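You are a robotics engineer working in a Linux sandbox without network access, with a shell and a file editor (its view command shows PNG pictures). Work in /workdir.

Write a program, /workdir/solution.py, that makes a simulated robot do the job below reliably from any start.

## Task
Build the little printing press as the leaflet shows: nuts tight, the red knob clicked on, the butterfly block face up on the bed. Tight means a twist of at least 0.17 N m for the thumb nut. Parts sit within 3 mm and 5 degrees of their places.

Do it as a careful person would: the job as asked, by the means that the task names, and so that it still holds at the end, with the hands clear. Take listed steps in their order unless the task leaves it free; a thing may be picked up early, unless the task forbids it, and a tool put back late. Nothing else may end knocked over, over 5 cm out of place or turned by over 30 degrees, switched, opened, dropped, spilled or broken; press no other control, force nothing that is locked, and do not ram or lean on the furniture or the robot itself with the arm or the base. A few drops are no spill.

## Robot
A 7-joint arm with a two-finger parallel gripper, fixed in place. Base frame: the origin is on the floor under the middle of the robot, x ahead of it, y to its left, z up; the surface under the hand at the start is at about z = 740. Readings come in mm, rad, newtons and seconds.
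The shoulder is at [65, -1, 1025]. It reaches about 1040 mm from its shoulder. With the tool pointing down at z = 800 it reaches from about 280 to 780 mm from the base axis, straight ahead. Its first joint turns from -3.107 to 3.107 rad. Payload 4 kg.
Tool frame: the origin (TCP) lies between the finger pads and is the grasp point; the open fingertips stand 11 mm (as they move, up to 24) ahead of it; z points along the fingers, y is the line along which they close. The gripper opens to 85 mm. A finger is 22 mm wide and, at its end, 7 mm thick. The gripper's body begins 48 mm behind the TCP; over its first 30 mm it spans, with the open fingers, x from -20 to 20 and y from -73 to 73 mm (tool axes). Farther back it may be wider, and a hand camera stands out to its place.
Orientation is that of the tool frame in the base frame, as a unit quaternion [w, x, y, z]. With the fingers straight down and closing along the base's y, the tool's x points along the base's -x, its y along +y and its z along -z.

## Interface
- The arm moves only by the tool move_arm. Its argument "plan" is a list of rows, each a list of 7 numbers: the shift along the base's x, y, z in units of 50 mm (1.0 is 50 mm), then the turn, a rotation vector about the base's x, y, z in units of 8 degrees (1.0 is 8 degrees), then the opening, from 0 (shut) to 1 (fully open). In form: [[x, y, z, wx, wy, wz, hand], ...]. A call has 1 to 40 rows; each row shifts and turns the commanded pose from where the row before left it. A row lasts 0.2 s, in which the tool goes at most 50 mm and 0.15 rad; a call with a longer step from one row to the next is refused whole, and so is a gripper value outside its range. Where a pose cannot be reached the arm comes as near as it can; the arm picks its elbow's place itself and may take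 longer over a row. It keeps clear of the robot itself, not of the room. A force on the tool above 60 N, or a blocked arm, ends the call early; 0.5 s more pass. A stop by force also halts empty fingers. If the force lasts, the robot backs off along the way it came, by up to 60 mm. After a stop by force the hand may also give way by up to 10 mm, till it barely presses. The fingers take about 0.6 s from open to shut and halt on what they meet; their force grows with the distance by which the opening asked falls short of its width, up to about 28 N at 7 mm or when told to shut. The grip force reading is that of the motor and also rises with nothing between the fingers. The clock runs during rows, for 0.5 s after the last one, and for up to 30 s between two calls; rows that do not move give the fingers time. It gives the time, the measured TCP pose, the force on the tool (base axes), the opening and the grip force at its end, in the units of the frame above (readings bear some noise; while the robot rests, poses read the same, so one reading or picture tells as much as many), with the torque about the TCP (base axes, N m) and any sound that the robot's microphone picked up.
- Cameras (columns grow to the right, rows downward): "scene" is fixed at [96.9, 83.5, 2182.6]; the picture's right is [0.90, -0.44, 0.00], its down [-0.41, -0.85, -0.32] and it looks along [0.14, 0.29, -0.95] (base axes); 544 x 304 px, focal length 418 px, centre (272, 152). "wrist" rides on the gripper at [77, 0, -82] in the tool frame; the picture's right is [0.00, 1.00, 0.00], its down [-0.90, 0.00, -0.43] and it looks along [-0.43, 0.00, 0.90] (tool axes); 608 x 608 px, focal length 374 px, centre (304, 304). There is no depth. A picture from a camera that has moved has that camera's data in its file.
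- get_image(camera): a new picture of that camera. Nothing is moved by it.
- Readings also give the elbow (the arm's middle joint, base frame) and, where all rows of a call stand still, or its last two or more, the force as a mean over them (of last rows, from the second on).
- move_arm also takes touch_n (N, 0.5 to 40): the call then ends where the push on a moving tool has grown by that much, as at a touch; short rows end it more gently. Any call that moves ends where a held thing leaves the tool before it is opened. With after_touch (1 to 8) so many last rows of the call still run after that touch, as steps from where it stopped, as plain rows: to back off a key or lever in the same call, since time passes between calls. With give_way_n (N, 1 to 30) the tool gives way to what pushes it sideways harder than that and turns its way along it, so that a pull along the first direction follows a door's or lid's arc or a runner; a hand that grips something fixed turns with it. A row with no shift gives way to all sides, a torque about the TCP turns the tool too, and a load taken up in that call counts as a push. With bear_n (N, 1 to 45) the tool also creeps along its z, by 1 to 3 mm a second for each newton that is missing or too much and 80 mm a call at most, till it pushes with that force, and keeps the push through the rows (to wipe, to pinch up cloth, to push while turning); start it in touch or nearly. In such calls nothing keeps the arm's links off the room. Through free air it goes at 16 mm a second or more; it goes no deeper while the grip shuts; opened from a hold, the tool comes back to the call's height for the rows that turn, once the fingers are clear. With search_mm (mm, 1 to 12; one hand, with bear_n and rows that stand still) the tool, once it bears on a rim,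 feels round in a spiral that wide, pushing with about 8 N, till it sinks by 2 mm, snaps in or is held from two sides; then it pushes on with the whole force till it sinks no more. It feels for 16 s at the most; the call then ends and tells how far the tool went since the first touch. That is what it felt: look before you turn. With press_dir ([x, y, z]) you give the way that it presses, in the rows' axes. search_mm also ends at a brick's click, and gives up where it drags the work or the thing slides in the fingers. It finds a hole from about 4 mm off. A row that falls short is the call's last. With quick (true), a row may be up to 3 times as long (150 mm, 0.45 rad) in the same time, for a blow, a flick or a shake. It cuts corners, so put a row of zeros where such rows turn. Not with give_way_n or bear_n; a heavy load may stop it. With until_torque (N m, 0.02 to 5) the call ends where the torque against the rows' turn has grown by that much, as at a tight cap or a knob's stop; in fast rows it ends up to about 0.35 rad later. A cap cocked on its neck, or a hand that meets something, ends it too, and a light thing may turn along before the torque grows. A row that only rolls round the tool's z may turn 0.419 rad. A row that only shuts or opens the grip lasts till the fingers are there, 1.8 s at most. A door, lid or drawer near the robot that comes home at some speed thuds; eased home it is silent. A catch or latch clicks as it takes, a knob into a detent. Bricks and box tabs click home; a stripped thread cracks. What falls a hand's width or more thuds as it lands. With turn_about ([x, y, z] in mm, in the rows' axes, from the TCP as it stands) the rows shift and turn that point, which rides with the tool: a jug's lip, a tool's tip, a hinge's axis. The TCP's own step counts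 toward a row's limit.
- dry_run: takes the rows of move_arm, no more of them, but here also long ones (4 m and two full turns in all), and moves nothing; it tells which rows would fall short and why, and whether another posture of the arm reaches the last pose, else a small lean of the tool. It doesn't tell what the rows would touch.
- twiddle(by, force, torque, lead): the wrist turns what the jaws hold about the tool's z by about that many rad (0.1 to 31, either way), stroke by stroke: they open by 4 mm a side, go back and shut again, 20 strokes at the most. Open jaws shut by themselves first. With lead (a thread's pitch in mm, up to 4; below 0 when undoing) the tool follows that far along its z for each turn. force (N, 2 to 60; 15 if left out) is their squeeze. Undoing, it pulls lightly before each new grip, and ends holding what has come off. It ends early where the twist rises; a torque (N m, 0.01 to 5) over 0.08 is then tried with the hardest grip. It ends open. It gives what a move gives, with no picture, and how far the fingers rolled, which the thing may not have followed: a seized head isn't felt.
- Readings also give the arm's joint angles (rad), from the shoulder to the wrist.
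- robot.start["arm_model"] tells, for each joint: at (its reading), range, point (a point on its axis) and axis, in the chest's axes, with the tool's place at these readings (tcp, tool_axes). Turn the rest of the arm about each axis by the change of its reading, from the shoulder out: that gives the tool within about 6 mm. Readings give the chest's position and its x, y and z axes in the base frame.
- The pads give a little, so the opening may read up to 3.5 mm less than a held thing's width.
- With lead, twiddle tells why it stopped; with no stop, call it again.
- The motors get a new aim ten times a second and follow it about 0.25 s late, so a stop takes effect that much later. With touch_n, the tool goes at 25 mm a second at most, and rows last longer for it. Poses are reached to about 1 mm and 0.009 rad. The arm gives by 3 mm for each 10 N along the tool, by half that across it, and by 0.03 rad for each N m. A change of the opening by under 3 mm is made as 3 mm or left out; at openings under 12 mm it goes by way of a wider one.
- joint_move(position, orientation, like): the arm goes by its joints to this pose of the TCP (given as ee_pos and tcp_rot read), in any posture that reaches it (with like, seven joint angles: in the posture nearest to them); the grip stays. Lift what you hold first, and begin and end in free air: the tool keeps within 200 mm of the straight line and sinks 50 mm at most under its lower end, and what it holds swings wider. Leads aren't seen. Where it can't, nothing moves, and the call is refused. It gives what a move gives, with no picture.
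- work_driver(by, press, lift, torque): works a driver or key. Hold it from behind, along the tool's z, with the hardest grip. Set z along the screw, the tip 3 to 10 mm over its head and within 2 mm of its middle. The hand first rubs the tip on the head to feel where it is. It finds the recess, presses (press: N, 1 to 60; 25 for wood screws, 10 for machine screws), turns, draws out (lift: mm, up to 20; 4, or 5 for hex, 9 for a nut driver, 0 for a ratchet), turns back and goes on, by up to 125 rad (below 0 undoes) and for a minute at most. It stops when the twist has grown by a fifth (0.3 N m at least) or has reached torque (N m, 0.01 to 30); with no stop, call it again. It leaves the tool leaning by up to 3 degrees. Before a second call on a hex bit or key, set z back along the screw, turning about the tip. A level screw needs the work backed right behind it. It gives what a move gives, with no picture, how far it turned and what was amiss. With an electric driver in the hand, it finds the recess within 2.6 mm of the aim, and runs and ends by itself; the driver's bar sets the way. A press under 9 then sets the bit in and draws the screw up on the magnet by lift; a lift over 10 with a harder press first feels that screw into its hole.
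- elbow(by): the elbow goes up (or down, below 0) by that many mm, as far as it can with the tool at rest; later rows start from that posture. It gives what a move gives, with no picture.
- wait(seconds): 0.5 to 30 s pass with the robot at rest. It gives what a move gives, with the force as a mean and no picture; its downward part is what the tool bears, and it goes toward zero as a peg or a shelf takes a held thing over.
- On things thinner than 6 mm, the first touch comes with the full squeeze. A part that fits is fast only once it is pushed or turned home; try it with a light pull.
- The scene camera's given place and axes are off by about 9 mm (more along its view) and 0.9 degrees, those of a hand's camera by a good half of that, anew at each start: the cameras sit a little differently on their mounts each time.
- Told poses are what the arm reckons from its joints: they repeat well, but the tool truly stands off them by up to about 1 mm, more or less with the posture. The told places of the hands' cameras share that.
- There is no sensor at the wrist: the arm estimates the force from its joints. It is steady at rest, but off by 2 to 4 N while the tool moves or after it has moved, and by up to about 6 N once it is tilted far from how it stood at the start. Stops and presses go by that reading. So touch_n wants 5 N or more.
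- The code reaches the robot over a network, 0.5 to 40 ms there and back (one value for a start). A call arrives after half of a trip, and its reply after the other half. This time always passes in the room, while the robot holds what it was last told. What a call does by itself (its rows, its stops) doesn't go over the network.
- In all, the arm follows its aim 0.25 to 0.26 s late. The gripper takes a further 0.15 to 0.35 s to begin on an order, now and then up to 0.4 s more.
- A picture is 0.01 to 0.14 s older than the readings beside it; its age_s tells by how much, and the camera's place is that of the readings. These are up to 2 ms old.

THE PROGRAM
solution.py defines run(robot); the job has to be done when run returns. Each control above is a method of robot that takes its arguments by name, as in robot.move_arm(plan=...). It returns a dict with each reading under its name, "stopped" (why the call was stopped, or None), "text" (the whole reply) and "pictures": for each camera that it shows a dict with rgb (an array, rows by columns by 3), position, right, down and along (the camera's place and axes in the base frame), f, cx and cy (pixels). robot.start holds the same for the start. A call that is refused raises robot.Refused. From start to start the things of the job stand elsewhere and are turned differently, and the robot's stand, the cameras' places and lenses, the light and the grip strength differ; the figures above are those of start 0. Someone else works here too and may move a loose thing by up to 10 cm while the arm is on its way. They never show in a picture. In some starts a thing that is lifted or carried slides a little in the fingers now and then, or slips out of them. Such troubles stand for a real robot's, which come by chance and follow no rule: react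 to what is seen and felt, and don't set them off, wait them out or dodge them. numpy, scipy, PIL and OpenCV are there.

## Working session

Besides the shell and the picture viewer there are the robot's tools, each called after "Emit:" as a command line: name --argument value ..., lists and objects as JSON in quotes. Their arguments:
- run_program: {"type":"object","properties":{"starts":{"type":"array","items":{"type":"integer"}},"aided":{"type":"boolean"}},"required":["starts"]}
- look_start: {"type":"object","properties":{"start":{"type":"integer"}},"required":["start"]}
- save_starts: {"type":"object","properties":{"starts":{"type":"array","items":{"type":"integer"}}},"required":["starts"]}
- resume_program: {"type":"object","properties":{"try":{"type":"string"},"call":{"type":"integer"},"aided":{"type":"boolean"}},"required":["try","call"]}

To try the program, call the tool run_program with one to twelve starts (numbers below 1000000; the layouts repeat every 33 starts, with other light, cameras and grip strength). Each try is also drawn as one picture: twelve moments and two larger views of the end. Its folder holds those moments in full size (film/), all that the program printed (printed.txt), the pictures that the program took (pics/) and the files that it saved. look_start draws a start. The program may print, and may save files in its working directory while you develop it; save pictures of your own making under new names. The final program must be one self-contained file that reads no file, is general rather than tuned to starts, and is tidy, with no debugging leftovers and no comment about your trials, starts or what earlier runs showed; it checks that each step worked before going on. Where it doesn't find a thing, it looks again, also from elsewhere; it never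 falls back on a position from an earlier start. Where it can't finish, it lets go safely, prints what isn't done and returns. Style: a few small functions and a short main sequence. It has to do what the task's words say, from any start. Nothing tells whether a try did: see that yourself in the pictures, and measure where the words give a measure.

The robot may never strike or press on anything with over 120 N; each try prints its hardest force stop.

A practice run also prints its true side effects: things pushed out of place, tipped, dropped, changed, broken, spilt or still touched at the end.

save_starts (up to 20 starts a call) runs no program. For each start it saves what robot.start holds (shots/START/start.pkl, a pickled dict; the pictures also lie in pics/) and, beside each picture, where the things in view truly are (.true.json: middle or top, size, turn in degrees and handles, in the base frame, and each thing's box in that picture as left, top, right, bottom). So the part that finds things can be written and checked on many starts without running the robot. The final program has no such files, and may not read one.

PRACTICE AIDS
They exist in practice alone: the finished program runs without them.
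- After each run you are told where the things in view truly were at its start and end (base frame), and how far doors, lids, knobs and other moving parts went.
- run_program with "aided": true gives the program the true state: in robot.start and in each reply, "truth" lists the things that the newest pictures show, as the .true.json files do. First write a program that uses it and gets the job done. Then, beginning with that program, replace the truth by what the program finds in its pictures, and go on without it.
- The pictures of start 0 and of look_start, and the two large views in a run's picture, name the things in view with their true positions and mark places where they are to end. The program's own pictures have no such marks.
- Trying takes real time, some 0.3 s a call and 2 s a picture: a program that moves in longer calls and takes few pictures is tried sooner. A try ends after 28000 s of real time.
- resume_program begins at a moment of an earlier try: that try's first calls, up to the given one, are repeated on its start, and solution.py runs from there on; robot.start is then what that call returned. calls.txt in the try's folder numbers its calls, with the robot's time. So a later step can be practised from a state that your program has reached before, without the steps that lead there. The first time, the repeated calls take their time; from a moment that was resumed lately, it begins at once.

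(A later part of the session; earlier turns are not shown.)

```bash
cd /workdir && ls && cat final.sh && wc -l src/*.py
```

```text
build.sh
dev
final.sh
pics
runs
shots
solution.py
solution_038.py
solution_039.py
src
src_024
src_025
src_029
src_037
src_039
start0
tab.py
tab2.py
#!/bin/bash
# final.sh -> solution.py without the development notes
cd /workdir
python - <<'PY'
import glob,re
s="\n\n".join(open(f).read().strip("\n")+"\n" for f in sorted(glob.glob("src/*.py")))
s="".join(l for l in s.splitlines(True) if not re.match(r"\s*(note|save_state)\(",l))
compile(s,"solution.py","exec")
open("solution.py","w").write(s)
PY
Base plate stands on feet (z3.7..15.3); cradles 16 high at x 200,-260,341; bearing model refined; strokes int8 (271 MB peak). dev/end.py RUN = true end offsets; dev/m_drop.py = drop test; real slides ~2.3mm down or ~10deg
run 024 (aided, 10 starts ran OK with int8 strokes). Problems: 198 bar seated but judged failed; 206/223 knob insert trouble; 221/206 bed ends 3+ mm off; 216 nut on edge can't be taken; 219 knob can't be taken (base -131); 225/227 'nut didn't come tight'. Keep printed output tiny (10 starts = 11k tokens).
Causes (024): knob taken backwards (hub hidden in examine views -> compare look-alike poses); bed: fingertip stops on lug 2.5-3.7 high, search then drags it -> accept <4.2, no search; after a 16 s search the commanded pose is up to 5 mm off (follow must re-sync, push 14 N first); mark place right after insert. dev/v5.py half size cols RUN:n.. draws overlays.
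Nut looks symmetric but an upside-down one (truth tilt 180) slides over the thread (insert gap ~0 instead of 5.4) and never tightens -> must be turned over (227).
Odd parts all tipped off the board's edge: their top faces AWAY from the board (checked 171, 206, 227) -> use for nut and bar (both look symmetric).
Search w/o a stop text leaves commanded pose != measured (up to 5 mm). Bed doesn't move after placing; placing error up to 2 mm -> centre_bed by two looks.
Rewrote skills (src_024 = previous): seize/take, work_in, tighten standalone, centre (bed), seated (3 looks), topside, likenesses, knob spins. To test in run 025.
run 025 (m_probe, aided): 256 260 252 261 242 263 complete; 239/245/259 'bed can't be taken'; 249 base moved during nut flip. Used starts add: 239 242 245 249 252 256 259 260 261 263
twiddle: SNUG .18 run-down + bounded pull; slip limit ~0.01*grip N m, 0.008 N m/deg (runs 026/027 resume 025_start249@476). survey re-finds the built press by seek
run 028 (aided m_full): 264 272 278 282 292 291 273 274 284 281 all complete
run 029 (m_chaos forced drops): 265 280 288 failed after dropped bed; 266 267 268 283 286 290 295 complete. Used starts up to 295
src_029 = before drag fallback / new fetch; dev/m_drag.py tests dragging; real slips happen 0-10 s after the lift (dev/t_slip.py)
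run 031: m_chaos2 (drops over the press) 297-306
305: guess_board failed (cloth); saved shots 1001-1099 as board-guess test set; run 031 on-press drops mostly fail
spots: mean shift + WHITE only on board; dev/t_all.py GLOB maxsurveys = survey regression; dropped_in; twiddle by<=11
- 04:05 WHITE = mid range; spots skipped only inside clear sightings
  161 src/10_geometry.py
  139 src/20_parts.py
  146 src/30_arm.py
  134 src/40_fit.py
  183 src/45_detect.py
  167 src/50_cell.py
  164 src/60_plan.py
  380 src/70_skills.py
   53 src/80_main.py
 1527 total
```

```bash
cd /workdir && cat src/70_skills.py
```

```text
# ---------------------------------------------------------------- taking and placing

THREAD = 5.8  # mm that a nut runs down, one for each turn
SNUG, TIGHT = 0.18, 0.3  # N m


class Hold:
    """A part in the fingers: its width there, its pose T in the tool's frame, and the two poses at the taking."""

    def __init__(self, thing, width, T):
        self.thing, self.kind, self.width, self.T = thing, thing.kind, width, T
        self.source, self.tool = thing.T, thing.T @ inv(T)


def levelled(cell, thing, T, quality, views):
    """The pose set exactly level and on the ground, where the part lies so."""
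    kind, up = thing.kind, max(FACES, key=lambda up: T[2, :3] @ up)
    tilt, found = swing(T[:3, :3] @ up, Z), 0
    level = nudge(T, np.r_[O, tilt])
    lying = grounded(kind, level, relief(T[:3, 3], cell.ground[:2])[2])
    if apart(level, lying) < 5:
        level, found = fit(kind.shape, lying, views, LEVEL, (3, 2, 1.5, 1), cell.bodies(thing))
    note("levelled", round(norm(tilt)), round(quality, 2), round(found, 2))
    if kind is FRAME and up[2] < 1 or norm(tilt) > (18 if found > quality - 0.05 else 5):
        return T
    return pose(level[:3, 3], cell.board[:3, :3]) if kind is NUT and up[2] > 0 else level


def examine(cell, thing):
    """Looks at a part from close by, from two sides: at the knob from both its faces, to see which has the hub."""
    kind, spot, others = thing.kind, thing.T[:3, 3], cell.bodies(thing)
    sides = [(heading(thing.T[:3, 0] * s) - bearing(spot), -10) if kind is KNOB else (50 * s, 0) for s in SIDES]
    views = [cell.look(spot, 160 + kind.size, *side) for side in sides]
    if angle(*(view.T[:3, 3] - spot for view in views)) < 18:
        views.append(cell.look(spot, 160 + kind.size, 0, 50))
    rivals = {t.kind for t in cell.loose() if t.kind.colours[0] == kind.colours[0]}
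    seen = [t for rival in rivals for t in locate(rival, spot, views, cell.ground, others)]
    seen.append(sighting(kind, *fit(kind.shape, thing.T, views, LOOSE, covers=others), views))
    best = max(seen, key=lambda t: t.merit)
    note("examine", kind.name, best.kind.name, round(best.quality, 2), round(best.merit), np.round(offset(thing.T, best.T)[:3], 1), round(angle(best.T[:3, 2], Z)))
    if best.kind is not kind or best.quality < 0.5 or best.merit < max(30, kind.size * 0.6):
        cell.miss(thing)
    seen = [sighting(kind, *fit(kind.shape, best.T @ turn, views, LOOSE, covers=others), views)
            for turn in kind.likenesses]
    note("likenesses", sorted({(round(t.merit), round(angle(t.T[:3, 2], best.T[:3, 2]) / 90), round(angle(t.T[:3, 0], best.T[:3, 0]) / 90)) for t in seen})[::-1][:6])
    best = max(seen, key=lambda t: t.merit)
    thing.T = levelled(cell, thing, cell.topside(kind, best.T), best.quality, views)


def seize(cell, thing, grip, width):
    """Grasps the part, after a last look at it, unless the press is in the way of that."""
    arm, kind = cell.arm, thing.kind
    cell.travel(back(thing.T @ grip, 45), opening_for(width))
    spread = (3, 3, 0.02, 0.02, 0.02, 0.02 if kind is NUT else 3)
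    lengthways = apply(pose(turn=Z * heading((thing.T @ grip)[:3, 0])), lattice(kind.size // 2, 0, 1))
    view = cell.snap()
    if len(view.outline(kind.shape, thing.T, cell.bodies(thing))) > 25:
        T, quality = seek(kind.shape, [thing.T], lengthways, [view], spread, cell.bodies(thing))
        note("last look", round(quality, 2), np.round(offset(thing.T, T), 1))
        if quality < 0.4 or apart(T, thing.T) > 8:
            cell.miss(thing)
        thing.T = T
    tool = thing.T @ grip
    arm.follow([back(tool, 42)], step=13)
    blocked = arm.push(42 * tool[:3, 2], 8) and apart(arm.T, tool) > 2
    if blocked or not -4.5 < arm.grip(0) - width < 2.5:
        note("opening", arm.reply["opening"], blocked, np.round(offset(tool, arm.T), 1))
        arm.grip(opening_for(width))
        arm.follow([back(tool, 45)], step=13)
        cell.miss(thing)
    cell.hold = Hold(thing, width, nudge(inv(grip), offset(inv(grip), inv(arm.T) @ thing.T) * (1, 0, 1, 0, 1, 0)))


def take(cell, thing, grip, width):
    """Grasps the part and lifts it gently."""
    seize(cell, thing, grip, width)
    if cell.arm.push(Z * 25, 16):
        release(cell)
        raise Trouble(f"the {thing.kind.name} is stuck")


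def release(cell):
    """Lets go, and draws the hand back along its fingers."""
    arm, hold = cell.arm, cell.hold
    hold.thing.T, cell.hold = arm.T @ hold.T, None
    arm.grip(hold.width + 6)
    arm.follow([back(arm.aim, 45)], step=13, rest=1)


def doubt(T, U):
    """By how much a picture has to speak for a slide from the pose T to U before it is believed."""
    return max(0.1, norm(offset(T, U)[3:]) / 80)


def see_held(hold, view):
    """Finds how the part sits in the fingers: as it was grasped, unless a slide explains the picture clearly better."""
    shape, T = hold.kind.shape, view.tool @ hold.T
    kept = fit(shape, T, [view], (2, 0.3, 0.02, 0.2, 0.02, 0.2), (4, 3, 2, 1.5, 1, 1), frame=view.tool)
    pivot = view.tool @ pose(Z * (fingertip(hold.width) - 6))
    poses = [pivot @ pose(turn=Y * a) @ inv(pivot) @ T for a in range(-24, 25, 2)]
    moves = lattice(max(9, hold.kind.size // 3), 0, 1, np.arange(-3, 15)) @ view.tool[:3, :3].T
    slides = [seek(shape, some, moves, [view], (3, 0.3, 3, 0.2, 3, 0.2), frame=view.tool)
              for some in (poses[:8], poses[8:-8], poses[-8:])]
    slid = max(slides, key=lambda slide: slide[1] - doubt(T, slide[0]))
    U, quality = slid if slid[1] > kept[1] + doubt(T, slid[0]) else kept
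    note("held", "SLID" * (U is slid[0]), *[f"{q:.2f} {np.round(offset(hold.T, inv(view.tool) @ V)[[0, 2, 4]], 1)}" for V, q in (kept, slid)])
    hold.thing.T, hold.T = U, inv(view.tool) @ U
    return quality


def usable(cell, tool):
    """Whether the hand can get there with what it holds."""
    span, _, flex, _ = posture(tool)
    return span < 728 and flex < 115 and cell.room(tool, cell.hold.width, cell.hold.thing, 1) > -1


def set_down(cell, T, tool):
    """Leaves the held part in the pose T; where it has slid too far for that, with the tool in its planned pose."""
    arm, hold = cell.arm, cell.hold
    cell.travel(pose(Z * 40) @ tool)
    see_held(hold, cell.snap())
    arm.follow([pose(Z * 30) @ (T @ inv(hold.T) if usable(cell, T @ inv(hold.T)) else tool)], step=13)
    arm.push(Z * -30.5, 6)
    release(cell)


def put_back(cell):
    """Takes what is still in the fingers back to where it came from."""
    if cell.hold and cell.hold.thing.place is not None:
        release(cell)
    if cell.hold and cell.holds():
        set_down(cell, cell.hold.source, cell.hold.tool)
    cell.hold = None


def shift(cell, thing, goal):
    """Lifts a part and sets it down where it is easier to take; tells whether there was a way to."""
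    plan = plan_shift(cell, thing, thing.T, goal)
    if plan:
        grip, width, T = plan
        note("shift", thing.kind.name, width, round(angle(T[:3, 2], Z)), round(angle((thing.T @ grip)[:3, 2], -Z)), round(angle((T @ grip)[:3, 2], -Z)))
        take(cell, thing, grip, width)
        set_down(cell, T, T @ grip)
        thing.T = settled(thing.kind, thing.T)
        thing.tried.append(T)
    return bool(plan)


def drag(cell, thing):
    """Slides a part that no grasp reaches into the open, with the shut fingers on top of it."""
    arm, (tool, way) = cell.arm, plan_drag(cell, thing)
    cell.travel(pose(Z * 25) @ tool)
    note("drag", thing.kind.name, np.round(way), round(angle(tool[:3, 2], -Z)))
    if arm.push(Z * -30, 6):
        note("touch", np.round(offset(tool, arm.T)[:3], 1))
        arm.wipe(way)
        note("wiped", np.round(offset(tool, arm.T)[:3], 1), arm.reply["contact_force"], arm.reply["stopped"])
        thing.T = pose(way) @ thing.T
    arm.shift(Z * 30)


def fetch(cell, kind, at):
    """Takes such a part by a grasp that will put it in its place, and gives that place.

    Where need be, the part is first turned or brought nearer, a neighbour is moved away, or the part is slid clear.
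    """
    goal, moved = cell.base.T @ pose(at), []
    part = min((t for t in cell.loose() if t.kind is kind), key=lambda t: apart(t.T, goal), default=None)
    for _ in range(7 if part else 0):
        moved = moved or [part]
        neighbours = [t for t in cell.loose()
                      if t not in moved and clearance(t.kind.shape, t.T, solids([part]), 22) < 22]
        for thing in [part] + neighbours:
            examine(cell, thing)
            plan = thing.kind is kind and plan_build(cell, thing, thing.T, goal)
            if plan:
                take(cell, thing, plan[0], kind.grip)
                return inv(cell.base.T) @ plan[1]
            if shift(cell, thing, goal if thing.kind is kind else cell.base.T @ pose(dict(STEPS)[thing.kind])):
                moved.append(thing)
                break
        else:
            drag(cell, part)
    raise Trouble(f"the {kind.name} can't be taken" if part else f"no {kind.name} was found")


# ---------------------------------------------------------------- building the press


def see_base(cell, views, site=None):
    """Fits the base anew, best near the site."""
    spread = (4, 4, 0.02, 0.01, 0.01, 0.5)
    T, quality = fit(BASE.shape, cell.base.T, views, spread, covers=cell.bodies(cell.base), focus=site)
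    note("base", round(quality, 2), np.round(offset(cell.base.T, T)[[0, 1, 5]], 1))
    if quality < 0.4:
        raise Trouble("the base is no longer where it was")
    cell.set_base(T)


def guide_for(cell, kind, place):
    """The built-in part that a bearing or the knob has to fit."""
    guides = [t for t in cell.things if t.kind is {BEARING: FRAME, KNOB: DRIVE}.get(kind)]
    return min(guides, key=lambda t: apart(t.place, place), default=None)


def see_stub(cell, place):
    """Finds the end of the drive roller, which the knob will hide."""
    roller, site = guide_for(cell, KNOB, place), (cell.base.T @ place)[:3, 3]
    views = [cell.look(site, 190, heading(cell.base.T[:3, 0]) - bearing(site) + turn) for turn in (-35, 35)]
    see_base(cell, views)
    spread = (1, 1, 1, 0.01, 0.01, 0.01)
    roller.T, _ = fit(DRIVE.shape, cell.base.T @ roller.place, views, spread, covers=cell.bodies(roller), focus=site)
    note("stub", np.round(offset(roller.place, inv(cell.base.T) @ roller.T), 1))


def sight(cell, place):
    """From a picture of the held part and the press: the tool's pose with the part in its place."""
    view, hold, kind = cell.snap(), cell.hold, cell.hold.kind
    if not cell.holds() or see_held(hold, view) < 0.4:
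        raise Trouble(f"the {kind.name} has slipped")
    mouth = (cell.base.T @ place)[:3, 3] + Z * (kind.entry + kind.shape.low[2]) * (kind is not KNOB)
    see_base(cell, [view], mouth)
    goal, guide = cell.base.T @ place, guide_for(cell, kind, place)
    if guide:
        nominal = cell.base.T @ guide.place
        if kind is BEARING:
            spread = (1, 1, 0.02, 0.02, 0.02, 1)
            guide.T, _ = fit(FRAME.shape, nominal, [view], spread, covers=cell.bodies(guide), focus=goal[:3, 3])
        goal = guide.T @ inv(nominal) @ goal
    if not usable(cell, goal @ inv(hold.T)):
        raise Trouble(f"the {kind.name} sits badly in the fingers")
    return goal @ inv(hold.T)


def work_in(arm, kind, tool, way):
    """Pushes the held part in; where it catches, presses a little or feels for the hole. Gives the way still left."""
    def left():
        return way @ offset(tool, arm.T)[:3]
    for _ in range(3):
        arm.push(way * -(left() + 1), 7)
        note("insert", kind.name, _, round(left(), 1), np.round(offset(tool, arm.T), 1), arm.reply["contact_force"], arm.heard)
        caught = left()
        if caught < kind.seat:
            break
        arm.push(way * -3.5, 10)
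        note("press", round(caught - left(), 1))
        if left() > caught - 2:
            arm.feel(-way)
    return left()


def click_on(arm, tool, way):
    """Pushes the knob home till it is heard to snap, and draws the roller back to its middle."""
    for force in (12, 18, 25):
        if not arm.heard:
            arm.push(way * -(2 + force / 3), force)
            note("push", force, round(way @ offset(tool, arm.T)[:3], 1), arm.reply["contact_force"], arm.heard)
    arm.follow([tool], step=2)
    note("pull", round(way @ offset(tool, arm.T)[:3], 1), arm.reply["contact_force"], arm.heard)
    return "snap" in arm.heard and "pop" not in arm.heard


def insert(cell, place):
    """Brings the held part into its place. A nut that sinks past the thread is upside down and comes out again."""
    arm, hold, kind = cell.arm, cell.hold, cell.hold.kind
    way = way_in(kind, cell.base.T)
    cell.travel(pose(way * (kind.entry + 20)) @ cell.base.T @ place @ inv(hold.T))
    tool = sight(cell, place)
    arm.follow([pose(way * (kind.entry + 5)) @ tool], step=5, rest=1)
    arm.heard = ""
    with suppress(Trouble):
        left = work_in(arm, kind, tool, way)
        if kind is NUT and left < THREAD / 2:
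            hold.T, hold.source = hold.T @ OVER, hold.source @ OVER
        elif left < kind.seat and (kind is not KNOB or click_on(arm, tool, way)):
            return
    note("out", arm.reply["stopped"])
    arm.follow([pose(way * (kind.entry + 10)) @ tool], step=8)
    raise Trouble(f"the {kind.name} doesn't go into its place")


def tighten(cell, nut):
    """Runs a nut down its thread till it is snug, and gives it a short last pull, which may end in a slip."""
    arm, left = cell.arm, THREAD
    site = nut.place[:3, 3] + Z * (fingertip(NUT.grip) - 4)
    over = apply(cell.base.T, site + Z * 45)
    cell.travel(pose(over) @ down(bearing(over)), NUT.grip + 8)
    see_base(cell, [cell.snap()], nut.T[:3, 3])
    at = apply(cell.base.T, site)
    for _ in range(12):
        turn, snug = arm.screw(at + Z * np.clip(left, 0, 2.6), np.clip(2 * np.pi * left + 3, 6, 11), SNUG)
        left = 0 if snug else left - turn / (2 * np.pi)
        if snug and (arm.screw(at, 0.7, TIGHT)[1] or turn < 0.2):
            return arm.follow([back(arm.aim, 45)], step=13)
    raise Trouble("a thumb nut doesn't come tight")


def centre(cell, bed):
    """Slides the bed along its supports till it is seen to lie in the middle."""
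    ends = [grasp(Y * 86 * s, X * side, -Z, BED.grip, 2) for s in SIDES for side in SIDES]
    for _ in range(3):
        views = [cell.look(bed.T[:3, 3], 260, turn) for turn in (-50, 50)]
        see_base(cell, views)
        goal = cell.base.T @ bed.place
        bed.T, quality = seek(BED.shape, [goal], lattice(0, 30, 1) @ goal[:3, :3].T, views, LEVEL, cell.bodies(bed))
        miss = goal[:3, 1] * (goal[:3, 1] @ offset(bed.T, goal)[:3])
        grips = [grip for grip in ends if leeway(cell, bed, bed.T @ grip, BED.grip) > 0]
        note("centre", np.round(offset(bed.place, inv(cell.base.T) @ bed.T), 1), round(quality, 2), len(grips))
        if norm(miss) < 1.2 or quality < 0.5 or not grips:
            return
        seize(cell, bed, min(grips, key=lambda grip: strain(bed.T @ grip)), BED.grip)
        cell.arm.shift(miss)
        release(cell)


def misfit(kind, T, goal):
    """How far any corner of the part is from where it belongs."""
    corners = kind.shape.corners if kind.axis is None else np.outer(kind.shape.corners @ kind.axis, kind.axis)
    return norm(apply(T, corners) - apply(goal, corners), axis=1).max()


def in_place(cell, thing, views, play=0):
    """Whether the pictures show the part in its place, or up to `play` above it."""
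    kind, goal = thing.kind, cell.base.T @ thing.place
    for U in (pose(Z * z) @ goal for z in range(0, play + 1, 3)):
        T, quality = fit(kind.shape, U, views, (2, 2, 0.7, 1.5, 1.5, 2), covers=cell.bodies(thing))
        note("SEATED", kind.name, np.round(offset(thing.place, inv(cell.base.T) @ T), 1), round(quality, 2), round(misfit(kind, T, U), 1))
        if quality > (0.46 if kind is NUT else 0.57) and misfit(kind, T, U) < 3.5:
            return True
    return False


def seated(cell, thing, play=0):
    """Whether the part is seen in its place from one side or another."""
    thing.T = cell.base.T @ thing.place
    for turn in (0, 60, -60):
        views = [cell.look(thing.T[:3, 3], 230, turn)]
        see_base(cell, views, thing.T[:3, 3])
        if in_place(cell, thing, views, play):
            return True
    return False


def dropped_in(cell, place):
    """Whether the part left the fingers right over its place, so that it may have fallen into it."""
    miss = offset(cell.arm.T @ cell.hold.T, cell.base.T @ place)[:2]
    return not cell.holds() and cell.hold.kind is not KNOB and norm(miss) < 20


def build(cell, kind, at):
    """One step of the leaflet, or what is left of it."""
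    if not cell.built(at):
        if kind is KNOB:
            see_stub(cell, pose(at))
        place = fetch(cell, kind, at)
        try:
            insert(cell, place)
        except Trouble:
            if not dropped_in(cell, place):
                raise
        cell.hold.thing.place = place
        release(cell)
    thing = cell.built(at)
    if kind is BED:
        centre(cell, thing)
    if not seated(cell, thing, 6 * (kind is NUT)):
        thing.place = None
        raise Trouble(f"the {kind.name} doesn't sit in its place")
    if kind is NUT:
        tighten(cell, thing)


def front(cell, views):
    """The base serves either way round. The knob goes to the side with the yellow splash, if the arm reaches there."""
    def merit(T):
        splash = apply(T, grid(np.arange(45, 60), np.arange(-82, -70), 15.7))
        knobs = [T @ pose(dict(STEPS)[KNOB] + X * margin) for margin in (-6, 6)]
        return (all(any(ways_to_build(KNOB, grip, knob) for grip in KNOB.grasps) for knob in knobs)
                + mosaic(views, [painted(view, BRASS, cell.wood) for view in views], splash)[0].mean())
    return max((cell.base.T @ turn for turn in BASE.turns), key=merit)
```

```bash
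cd /workdir && cat src/80_main.py && cat src/50_cell.py
```

```text
# ---------------------------------------------------------------- the main sequence

TURNS = (0, 35, -35, 15, -15)


def prepare(cell):
    """Finds the base and the parts; where that fails, looks again with the hand turned."""
    for turn in TURNS:
        with suppress(Trouble, cell.robot.Refused):
            views = cell.explore(turn)
            cell.base.T = front(cell, views)
            return cell.take_stock(views)
    raise Trouble("the base wasn't found")


def persist(cell, kind, at):
    """Does a step; after a mishap, frees the hand, looks the table over, and does it again."""
    for turn in (None, *TURNS, *TURNS):
        save_state(cell, len(cell.things) - len(cell.loose()))
        try:
            if turn is not None:
                put_back(cell)
                cell.survey(turn)
            return build(cell, kind, at)
        except (Trouble, cell.robot.Refused) as trouble:
            why = str(trouble)
            note("TROUBLE", kind.name, why)
    raise Trouble(why)


def inspect(cell):
    """Looks at the finished press and reports any part that is out of its place."""
    views = [cell.look(apply(cell.base.T, Z * 80), 250, turn) for turn in (-60, 0, 60)]
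    see_base(cell, views)
    for thing in cell.things:
        if not in_place(cell, thing, views) and not seated(cell, thing):
            print(f"Not sure: a {thing.kind.name} isn't seen in its place.")


def run(robot):
    cell, steps = Cell(robot), list(STEPS)
    try:
        prepare(cell)
        while steps:
            persist(cell, *steps[0])
            steps.pop(0)
        inspect(cell)
    except (Trouble, robot.Refused) as trouble:
        print(f"Stopped: {trouble}. Not done:", ", ".join(kind.name for kind, _ in steps) or "the last look")
        with suppress(Trouble, robot.Refused):
            put_back(cell)
    with suppress(Trouble, robot.Refused):
        cell.arm.follow([cell.raised(cell.arm.aim, CRUISE + 60)])
# ---------------------------------------------------------------- the work place

CRUISE = 897.0
CLOSE_IN = (14, 10, 8, 6, 4, 3, 2, 2, 1.5, 1, 1, 1)
# The distances, turns and leans from which the base is looked at to find how the camera sits on its mount.
ROUND_THE_BASE = ((260, -140, 0), (230, -90, -15), (300, -45, 20), (230, 0, -15), (300, 45, 20), (230, 90, -15),
                  (260, 140, 0))


def viewpoint(target, distance, head, lean):
    """The tool's pose that shows the target in the part of the picture that the fingers leave free."""
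    camera = down(head, lean) @ MOUNT
    return pose(target - apply(camera, distance * unit(np.array([0, -0.15, 1])))) @ down(head, lean)


class Cell:
    """The arm, its camera, and what is known of the things on the table."""

    def __init__(self, robot):
        self.robot, self.arm, self.skew = robot, Arm(robot), np.eye(4)
        self.board, self.wood, self.base = None, None, None
        self.ground, self.leaflet, self.things, self.blanks = [], [], [], []
        self.hold = None

    def bodies(self, but=None):
        return solids(thing for thing in [self.base, *self.things] if thing and thing is not but)

    def holds(self):
        return self.arm.reply["opening"] > self.hold.width - 6

    def loose(self):
        return [thing for thing in self.things if thing.place is None]

    def built(self, at):
        """The part that is built in at this place, if there is one."""
        return next((t for t in self.things if t.place is not None and np.allclose(t.place[:3, 3], at)), None)

    def miss(self, thing):
        """Notes that the part was sought in vain where it had been seen."""
        self.blanks.append(thing.T)
        raise Trouble(f"the {thing.kind.name} isn't where it was seen")

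    def topside(self, kind, T):
        """A nut or a bar looks the same either way up, so its top is taken to be where it was.

        One that is first seen on its side has tipped off the board, and its top faces away from there.
        """
        at = apply(inv(self.board), T[:3, 3])
        tops = [t.T[:3, 2] for t in self.things
                if t.kind is kind and apart(t.T, T) < 20 and abs(t.T[:3, 2] @ T[:3, 2]) > 0.7]
        top = tops[0] if tops else Z + self.board[:3, :3] @ unit((at - at.clip(BOARD.low, BOARD.high)) * (1, 1, 0)) / 2
        return T @ OVER if kind in (NUT, BAR) and top @ T[:3, 2] < 0 else T

    def room(self, tool, opening, but=None, enough=12.0):
        """The gap between the hand in this pose and everything else."""
        return clearance(hand(round(opening)), tool, self.ground + self.leaflet + self.bodies(but), enough)

    def set_board(self, T):
        self.board, self.ground = T, [(shape, T) for shape in (TABLE, BOARD, CRADLES)]

    def set_base(self, T):
        for thing in self.things:
            if thing.place is not None:
                thing.T = T @ inv(self.base.T) @ thing.T
        self.base.T = T

    def raised(self, T, level=CRUISE):
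        """The pose lifted till the hand and what it holds pass over everything, and drawn in to stay within reach."""
        points = np.r_[hand(0).corners, hand(85).corners]
        if self.hold:
            points = np.r_[points, apply(self.hold.T, self.hold.kind.shape.corners)]
        for _ in range(100):
            T = pose(Z * max(0, level - apply(T, points)[:, 2].min())) @ T
            span, _, flex, _ = posture(T)
            if span < 723.5 and flex < 112:
                break
            T = nudge(T, np.r_[-3 * unit((T[:3, 3] - SHOULDER) * (1, 1, 0)), swing(T[:3, 2], -Z) / 20 * (flex >= 112)])
        return T

    def travel(self, goal, opening=0):
        """Up, over and slowly down; the fingers go to their opening on the way over."""
        arm = self.arm
        if arm.wound():
            with suppress(Trouble):
                arm.follow([self.raised(arm.aim, CRUISE + 90)])
            arm.unwind(arm.aim)
        if apart(self.raised(arm.aim), arm.aim) > 3:
            arm.follow([self.raised(arm.aim)])
        arm.opening = opening
        over = self.raised(goal)
        arm.follow(arc(arm.aim, over), rest=2 * np.allclose(over, goal))
        if not np.allclose(over, goal):
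            arm.follow([goal], step=13, rest=2)

    def snap(self):
        picture = self.robot.get_image(camera="wrist")["pictures"]["wrist"]
        return View(picture, self.skew, self.arm.T, self.arm.reply["opening"])

    def look(self, target, distance, turn=0, lean=0):
        """A picture of the target, from as near the wished turn and lean as the arm gets."""
        choices = product(range(-90, 91, 15), range(-20, 51, 5), (0, 40, 80))
        for dt, dl, dd in sorted(choices, key=lambda d: abs(d[0]) + 2 * abs(d[1]) + d[2]):
            T = viewpoint(target, distance + dd, bearing(target) + turn + dt, lean + dl)
            if reachable(T) and self.room(T, 85, enough=20) >= 20:
                self.travel(T, 85)
                return self.snap()
        raise Trouble("a place can't be looked at")

    def sweep(self, turn):
        """Pictures of the whole board and the table round it."""
        row = range(-360, 361, 180)
        places = [(x, -100, 0) for x in row] + [(x, 110, 0) for x in row[::-1]]
        return [self.look(apply(self.board, at), 330, turn, 10) for at in places]

    def area(self, things=()):
        """Points on whatever a loose part may lie on."""
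        points = apply(self.board, grid(np.arange(-500, 500, 2), np.arange(-204, 280, 2), 0))
        return relief(points, self.ground + solids(things))

    def find_base(self, views):
        seen = [thing for spot in islice(spots(BASE, BLACK, views, self.wood, self.area()[20:190, 90:-90]), 3)
                for thing in locate(BASE, spot, views, self.ground[:2], [])]
        if not seen:
            raise Trouble("the base wasn't found")
        return max(seen, key=lambda thing: thing.merit)

    def explore(self, turn):
        """Finds the board, the base and the leaflet, and how the camera sits on its mount."""
        scene = self.robot.get_image(camera="scene")["pictures"]["scene"]
        self.set_board(guess_board([View(scene), self.snap()]))
        self.arm.unwind(pose(self.arm.T[:3, 3]) @ down(bearing(self.arm.T[:3, 3])))
        views = self.sweep(turn)
        self.set_board(find_board(self.board, views))
        self.wood, self.leaflet = board_colour(self.board, views), [(LEAFLET, find_leaflet(self.board, views))]
        self.base = self.find_base(views)
        views += [self.look(apply(self.base.T, Z * 60), *how) for how in ROUND_THE_BASE]
        level = resting(BASE, Z, heading(self.base.T[:3, 0]), self.base.T[:3, 3] * (1, 1, 0) + Z * BOARD_TOP)
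        self.base.T, quality = fit(BASE.shape, level, views, (20, 20, 0.01, 0.01, 0.01, 10), CLOSE_IN, mount=True)
        note("calibration", round(quality, 2))
        if quality < 0.55:
            raise Trouble("the base wasn't seen well")
        self.skew = inv(views[0].told) @ views[0].T
        self.set_board(find_board(self.board, views[:10]))
        self.leaflet = [(LEAFLET, find_leaflet(self.board, views[:10]))]
        return views

    def take_stock(self, views):
        """Finds the parts that are not yet built in."""
        press = [self.base] + [thing for thing in self.things if thing.place is not None]
        wanted = [kind for kind, at in STEPS if not self.built(at)]
        found = find_parts(wanted, views, self.wood, self.area(press), self.ground, self.leaflet, press, self.blanks)
        self.things = press[1:] + [Thing(thing.kind, self.topside(thing.kind, thing.T)) for thing in found]
        note("found", len(self.things))

    def survey(self, turn):
        """Finds the press and the loose parts anew, wherever they have got to."""
        views = self.sweep(turn)
        T, quality = fit(BASE.shape, self.base.T, views, LEVEL, covers=self.bodies(self.base))
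        if quality < 0.5:
            parts = [apply(t.place, solid) for t in self.things if t.place is not None for solid in t.kind.shape.solids]
            poses = [self.base.T @ pose(turn=Z * a) for a in range(-36, 37, 3)]
            press = Shape(BASE.shape.solids + parts, spacing=4)
            T, quality = seek(press, poses, lattice(111, 111, 3), views, LEVEL, most=120)
        if quality < 0.4:
            raise Trouble("the base wasn't found")
        self.set_base(T)
        self.take_stock(views)
```

```bash
cd /workdir && sed -i 's/best.quality < 0.5 or best.merit < max(30/best.quality < 0.45 or best.merit < max(30/' src/70_skills.py && ./final.sh && python dev/names.py solution.py; awk 'length>120' solution.py; wc -l solution.py; cp solution.py solution_044.py; rm -rf src_044; cp -r src src_044; grep -n "note(\|save_state\|open(" solution.py; ls runs | tail -5
```

```text
1516 solution.py
043_start357
043_start358
043_start359
043_start360
043_start361
```

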